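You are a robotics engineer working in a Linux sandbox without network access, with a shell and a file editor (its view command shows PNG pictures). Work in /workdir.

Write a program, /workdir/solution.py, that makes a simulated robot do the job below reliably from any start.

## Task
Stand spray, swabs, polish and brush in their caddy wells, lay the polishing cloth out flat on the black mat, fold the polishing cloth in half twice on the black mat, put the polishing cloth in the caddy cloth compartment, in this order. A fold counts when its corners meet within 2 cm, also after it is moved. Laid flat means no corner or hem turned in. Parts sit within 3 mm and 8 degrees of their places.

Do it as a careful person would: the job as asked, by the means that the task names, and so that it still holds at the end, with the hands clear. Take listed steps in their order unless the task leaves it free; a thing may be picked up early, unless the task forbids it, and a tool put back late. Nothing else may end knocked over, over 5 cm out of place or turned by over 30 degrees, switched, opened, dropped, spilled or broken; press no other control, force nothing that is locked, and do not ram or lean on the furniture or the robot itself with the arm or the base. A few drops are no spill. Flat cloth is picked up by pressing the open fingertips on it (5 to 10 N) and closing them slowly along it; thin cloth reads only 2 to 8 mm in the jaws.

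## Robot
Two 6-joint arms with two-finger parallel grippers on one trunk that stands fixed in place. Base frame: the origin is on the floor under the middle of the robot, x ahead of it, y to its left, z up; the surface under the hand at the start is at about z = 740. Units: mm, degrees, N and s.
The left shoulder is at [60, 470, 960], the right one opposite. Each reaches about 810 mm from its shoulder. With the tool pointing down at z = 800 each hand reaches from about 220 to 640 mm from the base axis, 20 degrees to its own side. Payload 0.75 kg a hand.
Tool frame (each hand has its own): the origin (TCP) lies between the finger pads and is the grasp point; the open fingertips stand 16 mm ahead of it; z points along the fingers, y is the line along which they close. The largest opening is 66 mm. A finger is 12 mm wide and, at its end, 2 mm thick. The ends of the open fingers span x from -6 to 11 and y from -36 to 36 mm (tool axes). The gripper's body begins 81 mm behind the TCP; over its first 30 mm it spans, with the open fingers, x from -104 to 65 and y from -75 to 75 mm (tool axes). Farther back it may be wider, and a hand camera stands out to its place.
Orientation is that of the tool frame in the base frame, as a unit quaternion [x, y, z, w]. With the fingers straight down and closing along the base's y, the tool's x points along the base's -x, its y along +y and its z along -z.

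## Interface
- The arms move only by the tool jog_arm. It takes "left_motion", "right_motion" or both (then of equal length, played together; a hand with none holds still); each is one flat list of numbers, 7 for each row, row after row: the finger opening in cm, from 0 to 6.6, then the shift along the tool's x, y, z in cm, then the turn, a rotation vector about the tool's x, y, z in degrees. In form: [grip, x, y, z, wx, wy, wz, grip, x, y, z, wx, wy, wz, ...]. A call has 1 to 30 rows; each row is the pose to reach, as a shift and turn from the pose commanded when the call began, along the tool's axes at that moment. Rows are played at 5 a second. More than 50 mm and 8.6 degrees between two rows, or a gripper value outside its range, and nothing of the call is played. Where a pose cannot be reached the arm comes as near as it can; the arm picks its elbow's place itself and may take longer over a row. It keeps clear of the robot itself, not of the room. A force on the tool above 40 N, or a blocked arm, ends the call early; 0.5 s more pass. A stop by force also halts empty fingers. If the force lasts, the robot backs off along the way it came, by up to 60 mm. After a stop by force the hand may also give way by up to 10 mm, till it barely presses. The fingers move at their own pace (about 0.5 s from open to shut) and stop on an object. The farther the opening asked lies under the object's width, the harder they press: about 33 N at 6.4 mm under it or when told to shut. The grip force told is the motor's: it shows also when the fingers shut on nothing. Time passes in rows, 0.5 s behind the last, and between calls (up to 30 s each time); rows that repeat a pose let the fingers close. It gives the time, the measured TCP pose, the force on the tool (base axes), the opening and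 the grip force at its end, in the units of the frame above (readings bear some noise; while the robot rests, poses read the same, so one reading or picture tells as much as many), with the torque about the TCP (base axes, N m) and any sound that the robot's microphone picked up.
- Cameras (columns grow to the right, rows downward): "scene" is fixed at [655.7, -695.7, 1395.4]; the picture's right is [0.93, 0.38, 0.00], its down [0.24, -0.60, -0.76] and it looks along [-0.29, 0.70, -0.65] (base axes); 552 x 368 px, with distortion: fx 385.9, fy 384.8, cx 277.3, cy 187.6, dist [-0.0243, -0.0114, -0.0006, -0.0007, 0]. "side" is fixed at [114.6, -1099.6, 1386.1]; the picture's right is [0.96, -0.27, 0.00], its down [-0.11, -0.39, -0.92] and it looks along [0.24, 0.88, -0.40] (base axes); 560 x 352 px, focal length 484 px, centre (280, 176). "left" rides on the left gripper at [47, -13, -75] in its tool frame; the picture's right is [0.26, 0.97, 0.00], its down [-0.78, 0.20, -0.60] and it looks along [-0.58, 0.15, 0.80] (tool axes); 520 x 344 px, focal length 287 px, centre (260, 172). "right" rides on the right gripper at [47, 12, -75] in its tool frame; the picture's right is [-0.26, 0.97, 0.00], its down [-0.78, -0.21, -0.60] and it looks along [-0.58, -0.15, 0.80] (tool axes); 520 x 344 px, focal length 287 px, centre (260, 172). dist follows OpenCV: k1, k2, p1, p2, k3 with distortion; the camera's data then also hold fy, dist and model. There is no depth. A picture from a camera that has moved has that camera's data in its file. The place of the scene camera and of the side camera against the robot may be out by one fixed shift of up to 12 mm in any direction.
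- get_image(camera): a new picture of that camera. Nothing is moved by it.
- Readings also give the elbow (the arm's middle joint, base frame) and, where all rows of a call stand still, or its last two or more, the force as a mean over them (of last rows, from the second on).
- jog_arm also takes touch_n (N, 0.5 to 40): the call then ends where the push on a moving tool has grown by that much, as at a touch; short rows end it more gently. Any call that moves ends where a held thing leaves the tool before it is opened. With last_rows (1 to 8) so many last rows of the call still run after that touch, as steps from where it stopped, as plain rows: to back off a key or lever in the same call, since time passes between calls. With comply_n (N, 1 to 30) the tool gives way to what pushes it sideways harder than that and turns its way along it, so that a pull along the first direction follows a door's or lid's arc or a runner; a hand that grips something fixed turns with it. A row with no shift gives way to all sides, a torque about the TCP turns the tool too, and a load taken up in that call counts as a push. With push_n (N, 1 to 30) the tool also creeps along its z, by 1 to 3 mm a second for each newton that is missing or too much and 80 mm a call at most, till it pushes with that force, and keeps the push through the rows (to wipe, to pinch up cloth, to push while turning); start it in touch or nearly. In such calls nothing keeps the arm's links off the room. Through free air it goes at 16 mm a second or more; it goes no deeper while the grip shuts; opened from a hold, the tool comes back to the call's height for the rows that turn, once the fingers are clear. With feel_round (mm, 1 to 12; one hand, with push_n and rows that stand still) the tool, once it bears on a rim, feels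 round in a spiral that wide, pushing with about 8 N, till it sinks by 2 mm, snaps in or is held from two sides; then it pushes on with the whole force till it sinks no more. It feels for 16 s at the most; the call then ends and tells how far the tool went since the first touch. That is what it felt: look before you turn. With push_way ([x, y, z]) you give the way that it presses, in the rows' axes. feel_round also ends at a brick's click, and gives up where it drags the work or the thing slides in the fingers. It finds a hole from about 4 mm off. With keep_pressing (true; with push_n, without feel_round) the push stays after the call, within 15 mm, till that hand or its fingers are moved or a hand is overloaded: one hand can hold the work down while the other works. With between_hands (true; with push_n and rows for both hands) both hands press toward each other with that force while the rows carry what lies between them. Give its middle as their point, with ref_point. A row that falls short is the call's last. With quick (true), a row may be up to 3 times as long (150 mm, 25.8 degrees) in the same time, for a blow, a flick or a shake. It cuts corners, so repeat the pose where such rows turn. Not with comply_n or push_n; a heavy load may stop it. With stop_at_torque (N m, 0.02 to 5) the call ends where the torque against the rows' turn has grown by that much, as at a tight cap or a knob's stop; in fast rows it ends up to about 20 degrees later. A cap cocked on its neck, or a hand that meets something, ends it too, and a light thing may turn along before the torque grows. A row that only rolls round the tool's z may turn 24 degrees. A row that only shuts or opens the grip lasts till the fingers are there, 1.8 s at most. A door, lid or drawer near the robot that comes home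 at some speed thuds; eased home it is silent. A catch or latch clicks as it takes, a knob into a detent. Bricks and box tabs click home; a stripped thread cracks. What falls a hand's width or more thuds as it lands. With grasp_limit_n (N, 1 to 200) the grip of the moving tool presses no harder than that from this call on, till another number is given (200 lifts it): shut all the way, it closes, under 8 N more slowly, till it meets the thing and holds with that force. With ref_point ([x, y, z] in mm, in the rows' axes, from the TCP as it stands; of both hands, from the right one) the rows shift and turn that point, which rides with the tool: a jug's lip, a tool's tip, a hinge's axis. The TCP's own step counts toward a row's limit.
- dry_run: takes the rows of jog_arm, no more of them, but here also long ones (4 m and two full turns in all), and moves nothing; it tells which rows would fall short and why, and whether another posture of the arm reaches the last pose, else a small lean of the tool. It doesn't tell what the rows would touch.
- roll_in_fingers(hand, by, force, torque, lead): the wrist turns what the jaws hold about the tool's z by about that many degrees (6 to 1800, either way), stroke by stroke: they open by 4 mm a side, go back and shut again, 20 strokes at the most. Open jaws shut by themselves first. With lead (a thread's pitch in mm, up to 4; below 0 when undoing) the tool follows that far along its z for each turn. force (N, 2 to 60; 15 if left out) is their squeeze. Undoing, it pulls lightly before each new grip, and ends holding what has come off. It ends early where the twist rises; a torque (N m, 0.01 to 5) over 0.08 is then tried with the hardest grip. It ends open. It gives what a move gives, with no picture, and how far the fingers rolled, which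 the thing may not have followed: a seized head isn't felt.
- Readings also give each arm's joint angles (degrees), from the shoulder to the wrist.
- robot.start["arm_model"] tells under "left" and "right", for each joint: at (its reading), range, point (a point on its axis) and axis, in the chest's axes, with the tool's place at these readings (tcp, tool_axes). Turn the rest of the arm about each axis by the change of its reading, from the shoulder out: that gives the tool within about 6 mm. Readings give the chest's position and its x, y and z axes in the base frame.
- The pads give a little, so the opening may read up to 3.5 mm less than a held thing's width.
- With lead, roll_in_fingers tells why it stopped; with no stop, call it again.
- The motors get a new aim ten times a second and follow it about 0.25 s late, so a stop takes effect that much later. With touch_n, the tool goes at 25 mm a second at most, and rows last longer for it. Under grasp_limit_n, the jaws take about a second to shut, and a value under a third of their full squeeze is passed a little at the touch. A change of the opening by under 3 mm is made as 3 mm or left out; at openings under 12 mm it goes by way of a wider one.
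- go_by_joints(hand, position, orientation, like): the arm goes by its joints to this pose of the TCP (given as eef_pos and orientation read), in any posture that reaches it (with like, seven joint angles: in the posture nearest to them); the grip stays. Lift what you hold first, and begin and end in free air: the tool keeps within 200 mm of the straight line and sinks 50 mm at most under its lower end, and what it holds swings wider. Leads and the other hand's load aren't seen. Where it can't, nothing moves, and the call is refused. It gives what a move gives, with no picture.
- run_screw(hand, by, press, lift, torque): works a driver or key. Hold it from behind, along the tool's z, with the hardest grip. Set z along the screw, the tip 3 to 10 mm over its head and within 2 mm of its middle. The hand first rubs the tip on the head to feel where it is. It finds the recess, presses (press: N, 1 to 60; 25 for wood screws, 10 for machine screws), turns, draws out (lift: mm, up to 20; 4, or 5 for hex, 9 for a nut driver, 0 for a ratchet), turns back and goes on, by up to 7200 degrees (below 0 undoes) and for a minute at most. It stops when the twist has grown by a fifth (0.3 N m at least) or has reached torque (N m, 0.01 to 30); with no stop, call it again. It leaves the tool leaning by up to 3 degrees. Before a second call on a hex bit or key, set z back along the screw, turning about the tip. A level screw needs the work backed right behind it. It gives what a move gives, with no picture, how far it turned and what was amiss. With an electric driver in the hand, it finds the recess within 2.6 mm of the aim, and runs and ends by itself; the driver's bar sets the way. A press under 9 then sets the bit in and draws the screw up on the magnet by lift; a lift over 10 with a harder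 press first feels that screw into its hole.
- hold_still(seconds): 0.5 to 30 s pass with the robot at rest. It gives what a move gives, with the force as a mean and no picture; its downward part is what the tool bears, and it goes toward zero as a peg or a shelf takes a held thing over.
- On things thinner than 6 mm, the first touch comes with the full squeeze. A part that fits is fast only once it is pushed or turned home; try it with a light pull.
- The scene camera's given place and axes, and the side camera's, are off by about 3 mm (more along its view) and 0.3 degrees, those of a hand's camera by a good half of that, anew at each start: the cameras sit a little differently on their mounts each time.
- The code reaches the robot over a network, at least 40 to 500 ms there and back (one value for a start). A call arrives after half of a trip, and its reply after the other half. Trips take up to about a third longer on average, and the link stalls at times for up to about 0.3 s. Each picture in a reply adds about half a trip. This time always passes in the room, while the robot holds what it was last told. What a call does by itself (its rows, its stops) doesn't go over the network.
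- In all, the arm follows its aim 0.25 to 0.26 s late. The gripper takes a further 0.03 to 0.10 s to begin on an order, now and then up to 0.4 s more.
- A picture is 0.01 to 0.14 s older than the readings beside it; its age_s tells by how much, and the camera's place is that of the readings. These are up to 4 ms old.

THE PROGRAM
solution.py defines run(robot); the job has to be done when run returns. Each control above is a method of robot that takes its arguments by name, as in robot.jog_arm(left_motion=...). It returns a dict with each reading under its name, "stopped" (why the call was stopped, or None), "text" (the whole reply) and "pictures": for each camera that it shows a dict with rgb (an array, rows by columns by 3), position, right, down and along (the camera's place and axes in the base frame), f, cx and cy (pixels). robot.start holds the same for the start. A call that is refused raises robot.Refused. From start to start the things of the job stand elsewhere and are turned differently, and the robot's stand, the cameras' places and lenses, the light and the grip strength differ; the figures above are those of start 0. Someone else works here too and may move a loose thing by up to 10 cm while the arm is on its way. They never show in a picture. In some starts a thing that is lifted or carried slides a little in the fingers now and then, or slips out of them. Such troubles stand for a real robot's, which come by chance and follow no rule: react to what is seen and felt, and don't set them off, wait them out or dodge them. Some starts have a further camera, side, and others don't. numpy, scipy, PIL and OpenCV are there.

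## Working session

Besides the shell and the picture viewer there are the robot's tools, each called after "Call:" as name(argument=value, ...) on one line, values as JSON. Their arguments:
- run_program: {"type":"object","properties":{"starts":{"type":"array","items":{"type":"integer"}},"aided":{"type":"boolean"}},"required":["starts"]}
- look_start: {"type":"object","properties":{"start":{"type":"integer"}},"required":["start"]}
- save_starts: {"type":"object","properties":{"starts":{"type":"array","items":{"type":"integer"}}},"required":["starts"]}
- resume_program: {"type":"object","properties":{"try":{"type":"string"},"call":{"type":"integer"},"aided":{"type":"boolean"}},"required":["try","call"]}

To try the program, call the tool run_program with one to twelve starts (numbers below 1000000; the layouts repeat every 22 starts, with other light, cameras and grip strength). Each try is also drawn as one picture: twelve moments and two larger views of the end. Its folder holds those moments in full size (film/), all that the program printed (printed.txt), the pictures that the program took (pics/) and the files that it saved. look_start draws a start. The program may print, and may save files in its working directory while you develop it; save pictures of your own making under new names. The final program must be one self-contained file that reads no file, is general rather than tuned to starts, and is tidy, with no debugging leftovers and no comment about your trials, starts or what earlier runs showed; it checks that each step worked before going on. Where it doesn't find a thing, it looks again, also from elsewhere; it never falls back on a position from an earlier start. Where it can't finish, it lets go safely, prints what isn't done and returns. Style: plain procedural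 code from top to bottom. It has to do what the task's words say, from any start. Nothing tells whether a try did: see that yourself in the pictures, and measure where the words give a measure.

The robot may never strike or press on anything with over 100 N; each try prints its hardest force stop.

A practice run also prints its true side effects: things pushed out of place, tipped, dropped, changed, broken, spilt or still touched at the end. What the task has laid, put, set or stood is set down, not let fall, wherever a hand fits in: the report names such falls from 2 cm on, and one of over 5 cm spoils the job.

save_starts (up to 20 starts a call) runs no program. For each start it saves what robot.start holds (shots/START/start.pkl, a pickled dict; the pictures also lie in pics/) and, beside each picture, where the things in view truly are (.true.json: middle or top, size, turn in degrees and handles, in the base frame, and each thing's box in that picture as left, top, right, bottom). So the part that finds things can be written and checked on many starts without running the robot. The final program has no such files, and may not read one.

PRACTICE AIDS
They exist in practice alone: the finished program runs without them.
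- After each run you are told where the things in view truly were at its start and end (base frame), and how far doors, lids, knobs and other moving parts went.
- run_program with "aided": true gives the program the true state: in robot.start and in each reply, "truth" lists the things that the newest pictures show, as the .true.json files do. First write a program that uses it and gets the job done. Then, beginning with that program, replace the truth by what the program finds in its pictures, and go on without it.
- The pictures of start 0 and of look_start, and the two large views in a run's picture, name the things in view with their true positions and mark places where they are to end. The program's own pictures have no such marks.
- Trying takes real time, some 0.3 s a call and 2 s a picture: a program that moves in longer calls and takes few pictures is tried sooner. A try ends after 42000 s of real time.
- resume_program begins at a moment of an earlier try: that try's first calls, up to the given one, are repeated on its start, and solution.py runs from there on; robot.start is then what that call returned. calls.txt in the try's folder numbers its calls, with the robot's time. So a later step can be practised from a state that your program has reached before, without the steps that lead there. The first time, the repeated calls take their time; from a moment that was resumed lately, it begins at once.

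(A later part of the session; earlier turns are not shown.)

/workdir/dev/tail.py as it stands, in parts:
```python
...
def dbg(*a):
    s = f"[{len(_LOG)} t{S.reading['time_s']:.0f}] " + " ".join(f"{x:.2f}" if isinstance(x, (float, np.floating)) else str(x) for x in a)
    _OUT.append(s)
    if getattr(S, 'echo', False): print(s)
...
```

```bash
cd /workdir; cat dev/common.py dev/tail.py dev/sum.py
```

```text
import os
START=int(os.getcwd().split('start')[-1].split('_')[0]) if 'start' in os.getcwd() else 0
V={}
def mism(way=None):
    snap('scene'); t=truth('polishing')
    if not t: return ''
    c=np.array(t['own_corners']); d=lambda i,j:int(norm(c[i]-c[j]))
    out='D%d,%d,%d,%d,%d,%d top%d'%(d(0,3),d(1,2),d(0,1),d(3,2),d(0,2),d(1,3),t['top_z']-740)
    if way is not None:
        l=np.c_[to_frame(np.r_[c[:,:2].mean(0),way],c),c[:,2]-740]; out+=' '+''.join('(%d,%d,%d)'%tuple(np.round(p)) for p in l)
    return out
def true_corner(p,r=25):
    t=truth('polishing')
    if not t: return ''
    d=norm(np.array(t['own_corners'])[:,:2]-p); return 'c%d:%d'%(d.argmin(),d.min()) if d.min()<r else ''
def report(history,cloth,box):
    I=lambda v:','.join('%d'%round(x) for x in v); m=mism(box.yaw if cloth.share<0.56 and history[-1:] and history[-1][:4] in('fold','stow') else None); t=truth('polishing')
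    dbg('SEE',(history or ['-'])[-1],'s%.2f'%cloth.share,'%dx%d'%(box.depth,box.width),'S'+I(box.sides),'d'+I(box.dents),'h%d'%box.hollow,'o%.2f'%t['lies_open'] if t else '',m,'|',np.degrees(box.yaw),to_frame(frame('mat'),cloth.middle),tcloth())
def local(xy,way):
    snap('scene'); t=truth('polishing')
    if not t: return ''
    c=np.array(t['own_corners']); return ''.join('(%d,%d,%d)'%tuple(np.round(p)) for p in np.c_[to_frame(np.r_[xy,way],c),c[:,2]-740])
def stop_here(*a): return False

# ================= development harness
import pickle as _pickle, traceback as _tb, time as _time
np.set_printoptions(precision=1, suppress=True, linewidth=220)
_LOG = []; _OUT = []
def dbg(*a):
    s = f"[{len(_LOG)} t{S.reading['time_s']:.0f}] " + " ".join(f"{x:.2f}" if isinstance(x, (float, np.floating)) else str(x) for x in a)
    _OUT.append(s)
    if getattr(S, 'echo', False): print(s)
def truth(name):
    for t in getattr(S, 'truth', []):
        if t['name'].startswith(name): return t
def tcloth():
    t = truth('polishing')
    return (np.array(t['own_corners']).astype(int).tolist(), t['lies_open'], t['top_z']) if t else None
TRUE = {'spray': 'spray', 'swabs': 'swab', 'polish': 'polish b', 'brush': 'lens'}
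def checkpoint(name, **extra):
    dbg('CHECKPOINT', name); _pickle.dump(({k: v for k, v in vars(S).items() if k not in ('robot', 'views')}, extra), open(f'cp_{name}.pkl', 'wb'))
def restore(robot, path):
    st, extra = _pickle.load(open('/workdir/runs/' + path, 'rb')); vars(S).update(st); S.robot = robot; return extra
class _Proxy:
    def __init__(self, robot):
        self._r = robot; self.start = robot.start; self.Refused = robot.Refused
        S.truth = robot.start.get('truth', [])
    def __getattr__(self, name):
        def call(**kw):
            r = getattr(self._r, name)(**kw)
            if 'truth' in r: S.truth = r['truth']
            slim = dict(r); slim['pictures'] = {k: {a: b for a, b in p.items() if a != 'rgb'} for k, p in r.get('pictures', {}).items()}
            if name != 'dry_run':
                _LOG.append((name, kw, slim))
                extra = [l for l in r.get('text', '').split('\n') if l and not l.startswith(('left_', 'right_', 'chest', 'time_s', 'taken', 'stops so far', 'stopped in', 'left joints', 'right joints'))]
                if extra or r.get('stopped'): dbg('   REPLY', r.get('stopped'), extra)
            return r
        return call
_run = run
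def run(robot):
    t0 = _time.time()
    try: _run(_Proxy(robot))
    except Exception:
        _OUT.append(_tb.format_exc()); print(_tb.format_exc()[-60:])
    finally:
        _OUT.append(f'real {_time.time() - t0:.0f}')
        _pickle.dump((robot.start, _LOG, {k: v for k, v in vars(S).items() if k not in ('robot', 'views')}), open('log.pkl', 'wb')); open('dbg.txt', 'w').write('\n'.join(_OUT) + '\n')
"""sum.py rundirs: one line per cloth step (env X = more line kinds)"""
import sys,re,os
for d in sorted(sys.argv[1:],key=lambda d:(d.split('_')[0],int(d.split('start')[-1].strip('/')))):
    L=open(d+'/dbg.txt').read().split('\n')
    v=[l[l.index('{'):].replace("'",'').replace(': ','=').replace(', ',',') for l in L if '] variant' in l]
    out=f"== {d[5:]} {v[0] if v else ''} {L[-2]} {L[-4][-60:] if 'Error' in L[-4] or 'Unfin' in L[-4] else ''}"; on=False
    for l in L:
        l=re.sub(r'np\.float64\(([-\d.]+)\)',r'\1',l)
        if '] SEE ' in l: on=True; out+='\n '+l[1:l.index(' ')]+' '+l[l.index('SEE')+4:l.index('|')+1]
        elif on and l.startswith('[') and '] ' in l:
            w=l[l.index(']')+2:].strip()
            if w.startswith('REPLY'):
                w='LOST'+re.search(r'\((\w)',w)[1] if 'held thing left' in w else 'OOR' if 'out of reach' in w else w[6:50]
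                if not out.endswith(w+';'): out+=' '+w+';'
            elif w.startswith('corners'): pass
            elif w.split()[0] in ('shut','thick','TRY')+tuple(os.environ.get('X','').split()) or (w.startswith('shifts') and 'None' in w):
                out+=' '+w.replace(', ',',').replace('  ',' ')[:110]+';'
            elif w.startswith('wiped'): out+=' '+w[:7]+';'
    print(out)
```

```bash
cd /workdir && for s in 132 134 135 139 141 145 146 149 151; do echo "== $s"; grep -E "SEE (fold1|fold2)|\] (step|TRY tip|shut|half|lay) " runs/040_start$s/dbg.txt | sed -E 's/np.float64\(([-0-9.]+)\)/\1/g; s/\|.*//' | awk '/SEE fold1/{on=1} on{print} /SEE fold2/{on=0}' | cut -c1-170 | grep -vE "shut \[|lay \[[0-9.]+, [0-9.]+\] D[0-9]{3}" | head -34; done | head -170
```

```text
== 132
[299 t476] SEE fold1 s0.51 152x308 S144,299,142,301 d1,4,7,1 h4 o0.51 D8,7,296,296,290,302 top12 (3,145,2)(2,-151,2)(-2,-146,1)(-3,151,1) 
[314 t498] shut 3.40
[319 t503] TRY tip 39 [45, 72, 98, 124] D9,7,288,289,282,295 top37
[332 t520] step 3.40  D8,3,264,268,262,270 top37
[344 t535] step 3.10  D8,3,254,259,253,260 top40
[359 t555] step 3.60  D8,4,239,245,239,245 top42
[371 t571] step 3.90  D3,4,221,216,218,219 top43
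[374 t571] half [3.4, 3.9]  D3,4,221,216,218,219 top43
[384 t591] lay [2.8, 3.9] D3,9,9,5,6,11 top37 (-1,-2,1)(-4,5,6)(4,1,3)(2,-4,2)
[403 t629] SEE fold2 s0.27 159x160 S140,151,153,144 d3,17,5,4 h3 o0.27 D4,9,9,4,4,12 top18 (-1,-2,1)(-4,6,5)(3,0,3)(2,-4,2) 
[641 t1028] SEE fold1 s0.50 151x305 S141,298,141,300 d1,5,6,6 h2 o0.51 D4,3,296,297,294,299 top13 (-4,-147,1)(1,149,1)(3,147,1)(-1,-150,1) 
[656 t1051] shut 2.50
[661 t1056] TRY tip 41 [39, 68, 96, 125] D2,3,284,282,282,284 top40
[673 t1070] step 3.10  D3,4,263,258,260,262 top39
[685 t1086] step 4.20  D6,6,249,237,243,242 top42
[698 t1104] step 4.50  D13,15,222,194,207,209 top44
[710 t1126] step 5.00  D11,28,217,180,192,205 top45
[713 t1126] half [2.5, 5.0]  D11,28,217,180,192,205 top45
[723 t1146] lay [2.5, 4.5] D11,30,23,14,24,21 top42 (10,5,7)(4,-17,1)(-14,9,2)(-1,3,7)
[742 t1185] SEE fold2 s0.26 162x157 S146,139,143,145 d9,7,12,5 h4 o0.26 D13,30,24,13,24,20 top25 (12,3,8)(0,-17,1)(-10,12,3)(-1,3,7) 
== 134
[248 t360] SEE fold1 s0.49 153x301 S135,298,144,291 d1,9,6,1 h11 o0.50 D2,13,297,296,298,295 top22 (6,149,3)(0,-148,2)(-13,-149,1)(6,148,1) 
[263 t380] shut 3.40
[268 t384] TRY tip 45 [39, 66, 92, 118] D2,13,276,277,277,275 top36
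[281 t416] step 4.60  D2,13,253,253,254,252 top38
[296 t432] step 3.40  D2,13,240,243,243,239 top43
[308 t445] step 3.80  D2,13,216,218,219,215 top45
[320 t460] step 3.80  D3,13,214,215,217,212 top48
[323 t460] half [3.1, 3.8]  D3,13,214,215,217,212 top48
[333 t476] lay [2.9, 3.8] D14,13,16,9,22,6 top50 (-13,2,2)(3,5,3)(8,-7,2)(1,-1,2)
[352 t506] SEE fold2 s0.26 158x157 S149,140,148,141 d5,15,3,5 h2 o0.26 D14,14,15,8,22,8 top26 (-12,4,2)(3,6,4)(7,-8,2)(1,-2,2) 
== 135
[344 t464] SEE fold1 s0.51 152x306 S144,299,146,301 d2,5,4,2 h1 o0.52 D4,7,296,298,301,294 top11 (3,150,2)(0,-146,5)(-3,-151,1)(0,148,1) 
[603 t849] lay [2.2, 1.9] D7,16,298,298,297,299 top30 (6,149,1)(5,-150,1)(-11,-149,1)(-1,150,1)
[621 t873] SEE fold1 s0.50 153x303 S136,298,140,297 d12,4,6,1 h2 o0.51 D5,16,298,297,297,299 top18 (2,149,1)(9,-150,2)(-7,-148,1)(-4,149,1) 
[636 t892] shut 1.90
[641 t896] TRY tip 41 [45, 72, 99, 125] D5,13,288,292,291,289 top39
[650 t910] step 3.30  D13,15,262,286,273,275 top38
[662 t924] step 3.30  D11,23,248,276,265,259 top39
[673 t942] step 7.00  D11,34,238,275,263,249 top40
[685 t969] step 3.70  D17,41,224,270,255,240 top41
[688 t969] half [1.9, 3.7]  D17,41,224,270,255,240 top41
[698 t986] lay [1.9, 2.2] D26,43,15,3,28,42 top44 (-8,5,1)(-21,14,2)(16,-9,2)(13,-11,1)
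[717 t1010] SEE fold2 s0.28 174x162 S126,135,170,143 d10,21,25,6 h9 o0.28 D26,41,13,3,27,40 top28 (-8,7,1)(-19,15,2)(14,-11,3)(12,-11,1) 
== 139
[344 t485] SEE fold1 s0.51 153x303 S143,299,145,298 d2,4,5,3 h3 o0.51 D3,5,297,296,295,298 top10 (4,148,1)(0,-149,3)(-4,-148,1)(0,149,1) 
[358 t505] shut 3.00
[363 t510] TRY tip 41 [39, 68, 97, 125] D3,4,284,285,283,287 top38
[376 t526] step 3.30  D4,5,263,268,265,267 top40
[392 t545] step 3.00  D5,6,242,250,245,247 top42
[407 t563] step 3.00  D5,7,213,222,218,218 top46
[419 t578] step 4.00  D5,7,214,222,217,218 top47
[422 t578] half [3.0, 4.0]  D5,7,214,222,217,218 top47
[432 t596] lay [3.0, 4.0] D9,10,7,6,11,12 top45 (-6,0,2)(-3,4,8)(6,1,4)(3,-4,1)
[451 t626] SEE fold2 s0.27 160x155 S151,146,155,146 d3,6,2,3 h2 o0.26 D10,9,6,6,12,11 top16 (-6,1,3)(-2,3,8)(6,0,4)(3,-4,1) 
[865 t1268] SEE fold1 s0.50 150x305 S141,298,143,299 d1,5,4,2 h2 o0.51 D3,5,295,299,298,296 top14 (0,-148,3)(2,147,6)(1,150,2)(-3,-149,1) 
[880 t1294] shut 4.60
[886 t1300] TRY tip 41 [39, 67, 94, 122] D3,6,283,290,289,284 top37
[896 t1317] step 3.00  D6,10,259,273,268,264 top37
[910 t1334] step 3.00  D6,9,249,263,257,255 top41
[924 t1351] step 4.00  D3,9,225,237,234,228 top41
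[939 t1374] step 5.00  D4,9,216,227,224,219 top43
[942 t1374] half [4.3, 5.0]  D4,9,216,227,224,219 top43
[952 t1392] lay [4.3, 5.0] D11,16,42,31,33,43 top44 (7,17,12)(-19,-15,1)(-3,-13,1)(16,11,6)
[971 t1427] SEE fold2 s0.26 151x169 S145,159,143,141 d4,5,8,1 h3 o0.27 D13,15,43,33,34,46 top24 (11,15,10)(-22,-11,1)(-8,-12,1)(19,9,2) 
== 141
[298 t446] SEE fold1 s0.50 153x305 S140,301,144,297 d1,7,8,2 h4 o0.51 D5,8,297,297,294,300 top12 (2,147,1)(2,-150,7)(-2,-147,1)(-2,150,1) 
[313 t467] shut 2.00
[319 t473] TRY tip 41 [45, 70, 96, 121] D5,8,287,294,290,291 top41
[331 t487] step 3.10  D21,16,256,290,270,275 top38
[344 t504] step 3.10  D19,18,248,281,264,265 top41
[358 t521] step 3.40  D20,32,224,273,255,242 top41
[373 t538] step 2.10  D19,32,225,273,256,243 top41
[388 t557] step 3.50  D20,33,214,263,245,233 top46
[402 t573] step 3.30  D21,25,207,250,231,227 top44
[416 t590] step 4.50  D26,36,188,246,223,212 top43
[428 t604] step 4.80  D27,34,188,246,221,214 top43
[431 t604] half [1.9, 4.8]  D27,34,188,246,221,214 top43
[441 t623] lay [1.9, 5.0] D33,32,13,17,31,39 top43 (-16,0,1)(-15,10,10)(16,3,1)(15,-14,1)
[460 t650] SEE fold2 s0.28 167x164 S153,132,158,139 d12,19,14,2 h6 o0.26 D32,32,13,17,29,40 top31 (-15,1,1)(-15,12,9)(15,2,1)(14,-15,1) 
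[914 t1382] SEE fold1 s0.51 150x312 S142,307,129,301 d2,4,18,2 h3 o0.51 D15,24,285,294,304,275 top18 (6,-150,13)(4,136,5)(-12,154,3)(2,-140,1) 
== 145
[340 t439] SEE fold1 s0.51 153x309 S138,304,149,296 d2,6,5,4 h2 o0.51 D6,10,295,298,305,289 top12 (4,152,2)(-2,-144,4)(-5,-153,1)(3,145,1) 
[354 t456] shut 3.50
[359 t460] TRY tip 41 [39, 68, 96, 124] D6,9,282,285,291,276 top38
[368 t470] step 3.20  D3,9,265,270,272,263 top37
[382 t486] step 3.80  D2,9,244,253,252,246 top40
[395 t500] step 3.20  D1,3,222,222,222,221 top43
[410 t520] step 4.20  D1,3,220,221,222,220 top44
[413 t520] half [3.5, 4.2]  D1,3,220,221,222,220 top44
[423 t536] lay [3.2, 4.2] D7,8,7,4,8,10 top40 (-3,2,1)(-3,2,8)(4,-1,5)(3,-2,1)
[442 t564] SEE fold2 s0.27 158x154 S148,146,153,147 d3,6,4,4 h2 o0.26 D7,7,7,4,8,9 top14 (-3,2,1)(-3,1,8)(4,-1,5)(2,-3,1) 
[707 t926] SEE fold1 s0.51 152x306 S140,298,147,302 d2,7,5,3 h2 o0.51 D6,7,293,297,300,290 top12 (-5,-149,1)(2,144,1)(4,151,3)(0,-146,2) 
[721 t943] shut 3.20
[726 t947] TRY tip 38 [45, 71, 97, 124] D4,5,286,288,291,283 top39
[735 t961] step 3.20  D6,4,267,264,269,261 top38
[749 t975] step 3.80  D11,11,251,230,241,239 top42
[763 t989] step 9.30  D11,11,235,214,225,224 top43
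[775 t1012] step 6.70  D11,12,234,212,223,223 top44
[778 t1012] half [2.9, 6.7]  D11,12,234,212,223,223 top44
[788 t1028] lay [2.9, 4.5] D15,37,33,9,13,44 top43 (1,8,4)(23,-18,1)(-10,1,1)(-14,8,5)
[807 t1052] SEE fold2 s0.28 171x160 S137,155,148,144 d8,11,22,3 h7 o0.27 D14,35,29,6,13,40 top28 (3,7,4)(18,-19,1)(-10,4,1)(-11,9,4) 
== 146
[298 t404] SEE fold1 s0.50 153x306 S141,302,145,296 d1,4,7,2 h5 o0.51 D6,8,295,297,292,300 top11 (6,146,2)(-3,-150,8)(-5,-146,1)(3,151,1) 
[312 t426] shut 4.00
[317 t431] TRY tip 44 [39, 67, 95, 122] D6,9,283,287,281,289 top35
[330 t450] step 3.30  D7,9,263,272,265,270 top35
[344 t466] step 3.30  D7,9,247,257,250,254 top39
[357 t485] step 3.60  D7,10,232,244,237,239 top42
[369 t509] step 4.00  D6,9,211,219,213,217 top46
[372 t509] half [4.0, 4.0]  D6,9,211,219,213,217 top46
[382 t526] lay [4.0, 4.0] D17,12,15,3,19,13 top46 (-12,1,2)(-1,0,13)(7,-1,4)(5,0,1)
[401 t556] SEE fold2 s0.27 161x153 S149,142,157,144 d4,8,5,4 h2 o0.27 D17,12,16,3,19,14 top20 (-11,3,2)(-1,0,14)(7,-2,4)(5,-1,1) 
[625 t894] SEE fold1 s0.90 280x300 S260,289,273,290 d4,3,8,3 h8 o0.89 D256,271,290,287,393,389 top22 
[737 t1049] lay [2.6, 2.3] D11,2,297,295,298,294 top30 (-4,-150,1)(-1,148,1)(1,149,3)(5,-146,6)
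[754 t1072] SEE fold1 s0.50 150x302 S140,297,142,300 d5,4,4,3 h1 o0.51 D8,2,297,295,297,295 top13 (-4,-149,1)(0,148,1)(2,148,3)(3,-147,6) 
[768 t1091] shut 3.30
[774 t1096] TRY tip 41 [39, 67, 95, 123] D9,3,285,278,282,281 top37
[786 t1108] step 3.60  D8,5,268,257,263,262 top41
[800 t1125] step 3.00  D10,8,251,234,243,242 top43
[812 t1138] step 6.30  D10,8,244,228,236,236 top45
[827 t1159] step 7.90  D10,11,237,217,226,228 top46
[830 t1159] half [3.0, 7.9]  D10,11,237,217,226,228 top46
[840 t1176] lay [3.0, 4.6] D7,23,12,31,34,11 top40 (10,-7,1)(2,2,2)(-19,10,1)(7,-6,8)
[859 t1201] SEE fold2 s0.27 162x165 S146,152,150,146 d5,1,16,2 h4 o0.27 D7,23,12,33,34,11 top18 (10,-7,1)(2,2,2)(-19,13,1)(7,-7,8) 
== 149
[316 t468] SEE fold1 s0.50 154x304 S141,299,148,293 d1,7,4,2 h7 o0.50 D3,7,296,295,293,299 top12 (4,147,2)(-1,-150,5)(-6,-146,1)(3,149,1) 
[331 t492] shut 3.80
[336 t497] TRY tip 44 [39, 67, 95, 123] D5,7,283,287,281,288 top34
[349 t517] step 3.80  D6,8,265,272,266,271 top33
[363 t538] step 3.60  D6,8,254,263,257,259 top39
[378 t557] step 2.90  D4,8,245,252,248,249 top40
[392 t574] step 4.00  D4,9,232,241,237,236 top41
[395 t574] half [3.8, 4.0]  D4,9,232,241,237,236 top41
[405 t592] lay [3.6, 3.8] D13,13,10,5,9,17 top35 (-5,-1,1)(-7,4,10)(4,0,3)(8,-3,3)
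[424 t618] SEE fold2 s0.27 163x157 S142,148,158,143 d3,12,5,4 h3 o0.27 D13,13,10,4,10,18 top18 (-6,0,1)(-6,5,10)(4,-1,3)(7,-5,2) 
[650 t985] SEE fold1 s0.50 152x302 S139,298,144,297 d2,5,8,2 h3 o0.50 D5,3,298,296,296,298 top12 (-5,-148,1)(3,150,3)(2,148,5)(0,-149,1) 
[665 t1010] shut 2.70
[670 t1015] TRY tip 44 [39, 67, 95, 123] D3,3,287,283,285,286 top38
[679 t1025] step 3.80  D4,4,272,264,268,267 top37
[691 t1045] step 5.20  D4,10,255,241,245,251 top41
[705 t1066] step 5.70  D6,12,240,222,228,234 top44
[717 t1086] step 3.80  D4,11,228,216,217,227 top45
[720 t1086] half [2.7, 3.8]  D4,11,228,216,217,227 top45
[730 t1104] lay [2.7, 3.8] D8,17,34,42,51,26 top44 (20,-13,1)(-8,8,1)(-25,13,1)(13,-8,3)
[749 t1130] SEE fold2 s0.29 173x173 S150,141,169,145 d2,4,30,2 h7 o0.29 D9,17,34,42,51,25 top18 (19,-14,1)(-7,9,1)(-23,15,1)(11,-9,3) 
== 151
[449 t656] SEE fold1 s0.50 149x308 S140,298,136,301 d3,6,14,2 h1 o0.51 D30,10,296,290,305,281 top27 (-6,154,2)(5,-142,1)(10,-150,1)(-9,138,27) 
[883 t1354] lay [2.3, 2.3] D12,18,284,296,295,286 top32 (-1,144,15)(3,-140,15)(-1,-151,1)(-2,146,3)
[901 t1379] SEE fold1 s0.49 147x305 S133,298,134,302 d3,11,3,4 h2 o0.49 D11,18,283,295,294,285 top17 (1,144,14)(2,-140,15)(-3,-150,1)(0,146,3) 
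[916 t1404] shut 3.40
[921 t1408] TRY tip 39 [45, 68, 92, 116] D12,17,278,289,288,280 top34
[932 t1420] step 4.20  D10,15,264,275,273,267 top34
[946 t1436] step 3.40  D11,15,245,257,254,249 top36
[958 t1451] step 3.80  D10,17,236,248,245,239 top36
[970 t1465] step 4.20  D11,19,226,244,240,230 top37
[973 t1465] half [3.4, 4.2]  D11,19,226,244,240,230 top37
[983 t1483] lay [3.4, 3.8] D8,21,20,6,6,26 top32 (-1,0,4)(-10,1,22)(5,2,6)(7,-2,2)
```

```bash
cd /workdir && cat dev/near.py; cat dev/orth2.py; ls runs | tail -40 | tr '\n' ' '; df -h /workdir | tail -1
```

```text
"""near.py out cols crop scale cam rundir:marker ... : picture of that camera taken last before each marker line"""
import sys,re,cv2,numpy as np
sys.path.insert(0,'/workdir/dev'); from replay import *
out,cols,crop,scale,cam=sys.argv[1:6]; x0,y0,x1,y1=map(int,crop.split(',')); tiles=[]
for a in sys.argv[6:]:
    d,marker=a.split(':'); _,log,_=load(d)
    for m in list(re.finditer(r"\[(\d+) t\d+\] (%s)(.*)"%marker,open(d+"/dbg.txt").read()))[:int(__import__("os").environ.get("N",99))]:
        f=[r['pictures'][cam]['file'] for _,_,r in log[:int(m[1])] if cam in r['pictures']][-1]
        im=cv2.imread(f).astype(np.float32)[y0:y1,x0:x1]; b,g,r=np.moveaxis(im,-1,0); k=((b-r)>25)&(b>90); L=cv2.GaussianBlur(im.mean(2),(0,0),0.8)
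        if k.sum()>100: e=np.clip(175+(L-np.median(L[k]))*2.5,30,255); im=np.where(k[...,None],np.stack([e,e*0.9,e*0.7],-1),im)
        im=cv2.resize(im.astype(np.uint8),None,fx=float(scale),fy=float(scale),interpolation=cv2.INTER_CUBIC if float(scale)>1 else cv2.INTER_AREA)
        cv2.putText(im,d.split('start')[-1]+' '+(m[2]+m[3])[:24],(4,14),0,0.45,(0,255,255),1); tiles.append(im)
cols=int(cols); tiles+=[tiles[0]*0]*(-len(tiles)%cols)
cv2.imwrite(out,np.vstack([np.hstack(tiles[i:i+cols]) for i in range(0,len(tiles),cols)]))
"""orth2.py out cols half scale run:call ... : enhanced top-down picture from the 4 hand pictures before that call"""
import sys,glob,re,cv2,numpy as np
sys.path.insert(0,'/workdir/dev'); from replay import *
G={'dbg':lambda *a:0}; exec(open('/workdir/src/a_core.py').read()+open('/workdir/src/c_see.py').read(),G)
out,cols,half,scale=sys.argv[1:5]; half=float(half); scale=float(scale); tiles=[]; cache={}
for a in sys.argv[5:]:
    name,calls=a.split(':'); d='/workdir/runs/'+name.replace('_','_start',1)
    for call in map(int,calls.split(',')):
        vs=list(views_of(d,G,('left','right'),span=(call-16,call)))[-4:]
        t=next((v[3]['polishing cloth'] for v in vs if 'polishing cloth' in v[3]),None)
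        c=np.array(t['centre'][:2]) if t else G['frame']('mat')[:2]
        grid=G['table_grid'](c,(half,half),1/scale)[::-1,::-1]; acc=0; ws=0
        for _,v,_,_ in vs:
            px=G['project'](v,G['at'](grid,742)); w=G['sample'](cv2.distanceTransform(np.pad(v.free,1).astype(np.uint8),cv2.DIST_L2,3)[1:-1,1:-1],px).clip(0,40)**2
            im=np.stack([G['sample'](v.rgb[...,k],px) for k in (2,1,0)],-1); m_=(G['sample'](G['cloth_colour'](v),px)>0.5)&(w>0)
            if m_.sum()>100:
                L=im.mean(2); bg=cv2.GaussianBlur(L*m_,(0,0),25*scale)/(cv2.GaussianBlur(m_*1.0,(0,0),25*scale)+1e-6); e=np.clip(170+(L/(bg+1)-1)*500,40,255); im=np.where(m_[...,None],np.stack([e,e*0.9,e*0.7],-1),im*0.6)
            acc=acc+im*w[...,None]; ws=ws+w
        im=np.ascontiguousarray((acc/(ws[...,None]+1e-6)).astype(np.uint8))
        for i,p in enumerate(t['own_corners'] if t else []):
            q=(int((c[1]+half-p[1])*scale),int((c[0]+half-p[0])*scale)); cv2.circle(im,q,2,(0,0,255),-1); cv2.putText(im,f'{i}:{p[2]-740:.0f}',q,0,0.4,(0,0,255),1)
        cv2.putText(im,f"{name} {call} {t and t['lies_open']}",(4,14),0,0.5,(0,255,255),1); tiles.append(im)
cols=int(cols); tiles+=[tiles[0]*0]*(-len(tiles)%cols)
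cv2.imwrite(out,np.vstack([np.hstack(tiles[i:i+cols]) for i in range(0,len(tiles),cols)]))
037_start495 037_start517 037_start539 037_start561 038_start101 038_start103 038_start105 038_start109 038_start88 038_start89 038_start90 038_start91 038_start93 038_start95 038_start97 038_start99 039_start110 039_start111 039_start112 039_start114 039_start115 039_start116 039_start118 039_start120 039_start121 039_start122 039_start126 039_start128 040_start132 040_start134 040_start135 040_start139 040_start141 040_start143 040_start145 040_start146 040_start147 040_start149 040_start151 040_start152 /dev/vda        252G   10G   72G  13% /
```

```bash
cd /workdir && cat > dev/walks.py <<'E'
"""walks.py rundirs: one line per fold-2 attempt"""
import sys,re
for d in sorted(sys.argv[1:],key=lambda d:(d.split('_')[0],int(d.split('start')[-1].strip('/')))):
    L=[re.sub(r'np\.float64\(([-\d.]+)\)',r'\1',l) for l in open(d+'/dbg.txt').read().split('\n')]
    v=[l[l.index('{'):].replace("'",'').replace(': ','=').replace(', ',',') for l in L if '] variant' in l]
    out=None
    for l in L:
        if '] ' not in l: continue
        w=l[l.index(']')+2:].strip()
        D=re.search(r'D(\d+),(\d+),(\d+),(\d+),(\d+),(\d+) top(\d+)',w)
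        if w.startswith('SEE'):
            if out and ' tip' in out: print(out+' => '+w.split()[1]+' '+w.split()[3]+' '+(D[0]+w[D.end():w.index('|')] if D else ''))
            out=f"{d[5:8]}_{d.split('start')[-1]}@{l[1:l.index(' ')]} {v[0][1:-1] if v else ''} h{D[1]},{D[2]}" if D else None
        elif out and w.startswith('shut'): out+=' L'+w[5:9]
        elif out and (w.startswith('TRY tip') or w.startswith('lifted')) and D: out+=f' tip {D[3]}/{D[4]}'
        elif out and w.startswith('step') and D: out+=(' tip' if ' tip' not in out else '')+f" {float(re.search(r'[0-9]+[.][0-9]+',w)[0]):.1f}:{int(D[4])-int(D[3]):+d}"
        elif out and w.startswith('half') and D: out+=f' [{D[3]} t{D[7]}]'
        elif out and w.startswith('lay') and D: out+=f' t{D[7]}'
E
python3 dev/walks.py runs/037_* runs/038_* runs/039_* | cut -c1-260
```

```text
037_319@247 first=60.0,count=6,open=44.0,h=7,square=8 h4,7 tip 6.1:+5 3.2:+4 2.9:+9 2.9:+10 7.5:+12 7.5:+13 L[66. => miss 171x295 D9,5,282,293,285,291 top33 
037_341@247 first=60.0,count=4,open=44.0,h=7,square=8 h5,5 tip 3.1:+1 3.5:+6 3.2:+5 3.2:+10 L[0.0 => miss 289x175 D4,7,282,290,287,285 top43 
037_363@247 first=60.0,count=3,open=44.0,h=7,square=8 h7,5 tip 2.9:+2 3.1:+4 3.1:+8 L[0.0 => miss 173x294 D7,3,286,293,288,291 top35 
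037_385@246 first=36.0,count=5,open=36.0,h=7,square=8 h3,5 tip 0.0:+2 2.2:+3 5.5:+3 4.8:+5 3.8:+4 L[0.0 => miss 161x301 D3,7,293,297,299,291 top21 
037_407@249 first=60.0,count=6,open=44.0,h=5,square=8 h5,6 tip 7.9:+4 3.5:+3 4.1:+3 3.1:+5 3.3:+4 3.2:+2 L[2.5 [209 t60] t46 => fold2 157x156 D7,6,10,6,10,9 top13 (-6,1,1)(1,2,9)(4,1,3)(0,-3,1) 
037_429@250 first=60.0,count=4,open=44.0,h=5,square=8 h5,3 tip 3.0:+2 3.4:+4 3.0:+6 3.0:+3 L[1.9 [235 t54] t41 => fold2 159x184 D11,5,41,31,40,32 top18 (-7,21,1)(2,-18,11)(5,-17,7)(1,13,1) 
037_451@290 first=60.0,count=3,open=44.0,h=5,square=8 h2,5 tip 6.8:+3 7.1:+4 8.2:+2 L[66. => miss 172x293 D2,5,290,293,293,290 top39 
037_473@248 first=36.0,count=5,open=36.0,h=5,square=8 h14,26 tip 2.1:+1 2.5:+2 8.8:+2 2.7:+2 2.7:+5 L[65. => miss 153x306 D17,26,294,296,283,305 top22 
037_495@248 first=60.0,count=6,open=44.0,h=6,square=30 h6,5 tip 2.8:+2 3.6:+4 3.0:+3 3.0:+2 3.2:+3 4.0:+2 L[2.4 [234 t63] t47 => fold2 156x156 D9,6,11,2,9,9 top12 (-6,3,1)(0,-2,9)(3,-1,3)(4,0,1) 
037_517@257 first=60.0,count=4,open=44.0,h=6,square=30 h4,4 tip 3.4:+5 3.3:+3 3.8:+2 4.3:+2 L[2.5 [256 t60] t41 => fold2 157x155 D11,7,12,7,12,11 top13 (-8,1,1)(1,3,9)(5,1,3)(2,-5,1) 
037_539@249 first=60.0,count=3,open=44.0,h=6,square=30 h3,6 tip 3.7:+3 3.2:+4 3.0:+3 L[0.0 => miss 174x289 D2,5,284,287,286,285 top33 
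037_561@247 first=36.0,count=5,open=36.0,h=6,square=30 h7,7 tip 0.0:+3 2.9:+3 2.9:+2 3.2:+2 2.9:+0 L[66. => miss 152x302 D6,5,296,297,293,300 top23 
038_88@296 count=5,hop=24,square=8 h5,12 tip 3.3:+1 3.0:+3 3.3:+1 3.3:+3 4.3:+3 L[3.3 [223 t72] t56 => fold2 155x156 D13,12,17,5,17,8 top16 (-6,7,1)(1,1,16)(4,-7,6)(1,-2,8) 
038_89@302 count=6,hop=24,square=30 h3,4 tip 3.6:+2 3.4:+4 2.9:+2 3.1:+3 3.1:+2 4.3:+2 L[3.1 [229 t63] t45 => fold2 156x153 D7,6,7,3,8,7 top14 (-4,2,2)(-1,1,9)(4,0,5)(2,-2,3) 
038_90@256 count=4,hop=24,square=8 h5,3 tip 3.0:+5 3.0:+20 2.8:+29 3.5:+29 L[3.5 [231 t51] t39 => fold2 167x156 D18,16,8,6,18,18 top26 (-9,3,1)(-5,6,8)(8,-2,4)(6,-7,1) 
038_95@343 count=4,hop=24,square=30 h5,5 tip 5.5:+4 3.0:+16 2.9:+16 3.6:+25 L[3.4 [228 t60] t51 => fold2 165x154 D21,14,10,5,22,15 top20 (-12,4,2)(-3,4,8)(9,-2,4)(7,-5,1) 
038_97@309 count=5,hop=18,square=8 h2,9 tip 3.1:+3 3.5:+4 2.8:+5 3.1:+21 3.1:+23 L[3.5 [230 t63] t49 => fold2 166x158 D22,18,17,8,27,18 top26 (-11,10,3)(-5,0,15)(9,-7,7)(7,-3,1) 
038_99@249 count=6,hop=18,square=30 h4,4 tip 3.7:+2 3.4:+5 8.1:+8 7.4:+15 7.8:+16 4.3:+16 L[3.4 [197 t63] t49 => fold2 164x167 D18,5,18,32,16,35 top16 (0,-5,1)(-9,10,6)(-7,9,1)(15,-15,1) 
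038_101@345 count=4,hop=18,square=8 h1,6 tip 3.3:+2 3.3:+3 3.3:+2 6.7:+9 L[65. => miss 158x299 D2,10,289,297,297,289 top14 
038_103@292 count=5,hop=18,square=30 h5,6 tip 3.2:+4 2.9:+12 2.9:+24 2.9:+29 3.6:+29 L[2.9 [227 t62] t50 => fold2 169x156 D19,23,7,8,23,21 top23 (-10,5,2)(-8,7,9)(12,-5,6)(6,-7,1) 
038_105@301 count=6,hop=18,square=8 h8,6 tip 3.5:+2 3.5:+2 3.2:+3 3.8:+3 3.2:+2 4.2:+2 L[3.8 [257 t52] t34 => fold2 158x154 D9,8,10,5,14,8 top16 (-7,4,2)(0,1,9)(6,-3,4)(1,-2,1) 
039_110@297 first=35.0,count=3,h=12,lift=8 h4,4 tip 284/289 3.2:+7 3.6:+8 5.3:+14 [232 t38] t40 => fold2 162x157 D17,11,12,5,21,10 top24 (-10,7,2)(-2,0,9)(7,-6,4)(5,-1,1) 
039_111@301 first=60.0,count=3,h=12,lift=8 h5,5 tip 280/283 3.6:+12 6.5:+15 1.9:+14 => miss 160x291 D2,13,274,288,287,275 top26 
039_114@299 first=60.0,count=4,h=12,lift=8 h4,4 tip 274/277 4.3:+16 5.3:+16 3.3:+15 2.0:+13 => miss 158x294 D46,94,262,284,245,291 top31 
039_115@333 first=60.0,count=4,h=15,lift=12 h7,5 tip 277/278 3.4:+3 3.1:+5 3.7:+5 3.7:+6 [214 t48] t46 => fold2 160x155 D11,7,12,4,13,9 top13 (-7,3,1)(0,1,11)(3,-3,6)(4,-1,2) 
039_116@302 first=35.0,count=3,h=9,lift=5 h5,5 tip 289/292 3.2:+3 3.5:+7 4.0:+21 [224 t39] t49 => fold2 165x154 D20,17,7,1,21,17 top26 (-10,7,3)(-5,4,9)(8,-6,2)(7,-5,1) 
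039_118@298 first=60.0,count=3,h=9,lift=5 h3,3 tip 276/278 4.4:+44 3.3:+60 3.0:+68 [177 t42] t46 => fold2 168x172 D49,28,70,4,48,25 top26 (-34,25,2)(15,-26,4)(10,2,4)(8,-2,3) 
039_120@377 first=35.0,count=4,h=9,lift=5 h4,8 tip 272/274 2.0:+4 3.1:+4 3.5:+3 0.0:+3 => miss 160x298 D3,7,289,294,294,289 top26 
039_121@246 first=60.0,count=4,h=9,lift=5 h4,7 tip 279/281 4.3:+3 4.3:+11 2.5:+2 1.9:+4 => miss 160x280 D41,95,246,255,220,270 top40 
039_122@299 first=35.0,count=3,h=15,lift=12 h4,11 tip 282/283 3.2:+5 3.2:+5 3.5:+8 [233 t43] t40 => fold2 161x158 D10,13,13,5,9,16 top19 (-5,0,1)(-3,5,14)(4,0,4)(4,-5,3) 
039_126@301 first=60.0,count=3,h=15,lift=12 h5,5 tip 267/270 4.7:+7 3.1:+6 2.0:+7 => miss 154x273 D41,119,254,269,235,275 top40 
039_128@301 first=35.0,count=4,h=15,lift=12 h3,11 tip 285/290 3.7:+6 3.2:+3 3.4:+3 3.9:+4 [239 t39] t33 => fold2 158x160 D9,11,9,1,9,12 top20 (-4,0,1)(-2,7,7)(3,-3,5)(3,-4,4) 
```

```bash
cd /workdir; X='hold' python3 dev/sum.py runs/040_start151 runs/040_start152 | cut -c1-200 | awk '/^==/{n=0} n++<9'; ls -d runs/*_start{19,20,41,42,63,64,85,86,107,108,129,130} 2>/dev/null | tr '\n' ' '
```

```text
== 040_start151 {redo=0,redo1=0,h=15} real 5510 <run_path>.Unfinished: the cloth is not folded and stowed
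 89 - s0.34 183x268 S145,264,32,247 d84,10,7,2 h40 o0.35 D146,174,86,218,261,113 top44 | shut [2.3];
 127 pull s0.45 206x274 S86,222,178,271 d73,3,16,12 h19 o0.45 D117,186,85,272,253,174 top44 | shut [4.2,2.7]; hold 0 0.55 295 ['','c2:9'];
 178 spread s0.81 273x306 S263,285,223,293 d2,7,7,1 h13 o0.81 D174,263,281,292,396,315 top23 |
 217 draw s0.97 298x306 S290,298,267,294 d16,3,3,0 h10 o0.96 D243,290,296,288,419,369 top16 | shut [2.7,3.0]; hold 0 9 288 ['c3:24','c2:7'];
 268 turn s0.81 247x318 S245,302,227,295 d3,0,6,7 h9 o0.78 D216,211,294,281,372,344 top24 | shut [1.9,2.3]; hold 0 1.19 295 ['c0:4','c1:10'];
 318 spread s0.94 288x302 S277,298,278,291 d2,4,4,3 h11 o0.92 D264,275,291,291,408,385 top22 |
 357 draw s1.00 306x300 S291,289,291,296 d4,2,3,9 h7 o0.98 D277,289,296,281,413,394 top23 |
 405 iron s1.00 302x303 S290,292,290,293 d3,5,9,8 h2 o0.99 D275,291,292,291,416,396 top22 | shut [2.7,2.3]; OOR;
== 040_start152 {redo=0,redo1=0,h=17} real 5102 <run_path>.Unfinished: the cloth is not folded and stowed
 89 - s0.31 174x274 S132,271,34,241 d66,9,24,3 h39 o0.34 D123,180,82,209,262,89 top41 | shut [3.8];
 127 pull s0.56 252x279 S174,168,238,253 d11,1,1,67 h20 o0.55 D161,210,83,257,267,203 top40 | shut [2.9,2.6]; hold 0 0.38 295 ['c3:23','c2:8'];
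 178 spread s0.88 287x306 S275,289,250,294 d7,7,3,0 h12 o0.88 D224,275,290,292,413,350 top22 |
 217 draw s0.97 304x300 S293,286,255,296 d10,4,1,29 h4 o0.96 D250,292,287,281,418,364 top16 | shut [1.9,2.2]; hold 0 9 243 ['','c2:5'];
 268 turn s0.78 269x291 S256,288,252,244 d4,4,18,1 h14 o0.78 D224,235,243,275,345,348 top33 | shut [2.2,2.6]; hold 0 0.41 295 ['c0:4','c1:10'];
 319 spread s0.94 292x302 S283,293,259,291 d5,8,8,5 h12 o0.93 D244,285,291,283,398,380 top23 |
 358 draw s0.98 305x302 S290,289,277,296 d5,9,1,7 h6 o0.96 D263,290,295,279,411,386 top22 |
 408 iron s0.98 302x303 S286,288,286,296 d4,6,8,2 h3 o0.97 D271,287,296,286,420,385 top23 | shut [1.9,1.6];
runs/011_start20 runs/012_start20 runs/013_start19 runs/013_start20 runs/015_start19 runs/015_start20 runs/019_start19 runs/019_start20 runs/020_start19 runs/020_start20 runs/027_start20 runs/029_start19 runs/029_start20 runs/035_start41 runs/035_start42 runs/036_start85 runs/036_start86 
```

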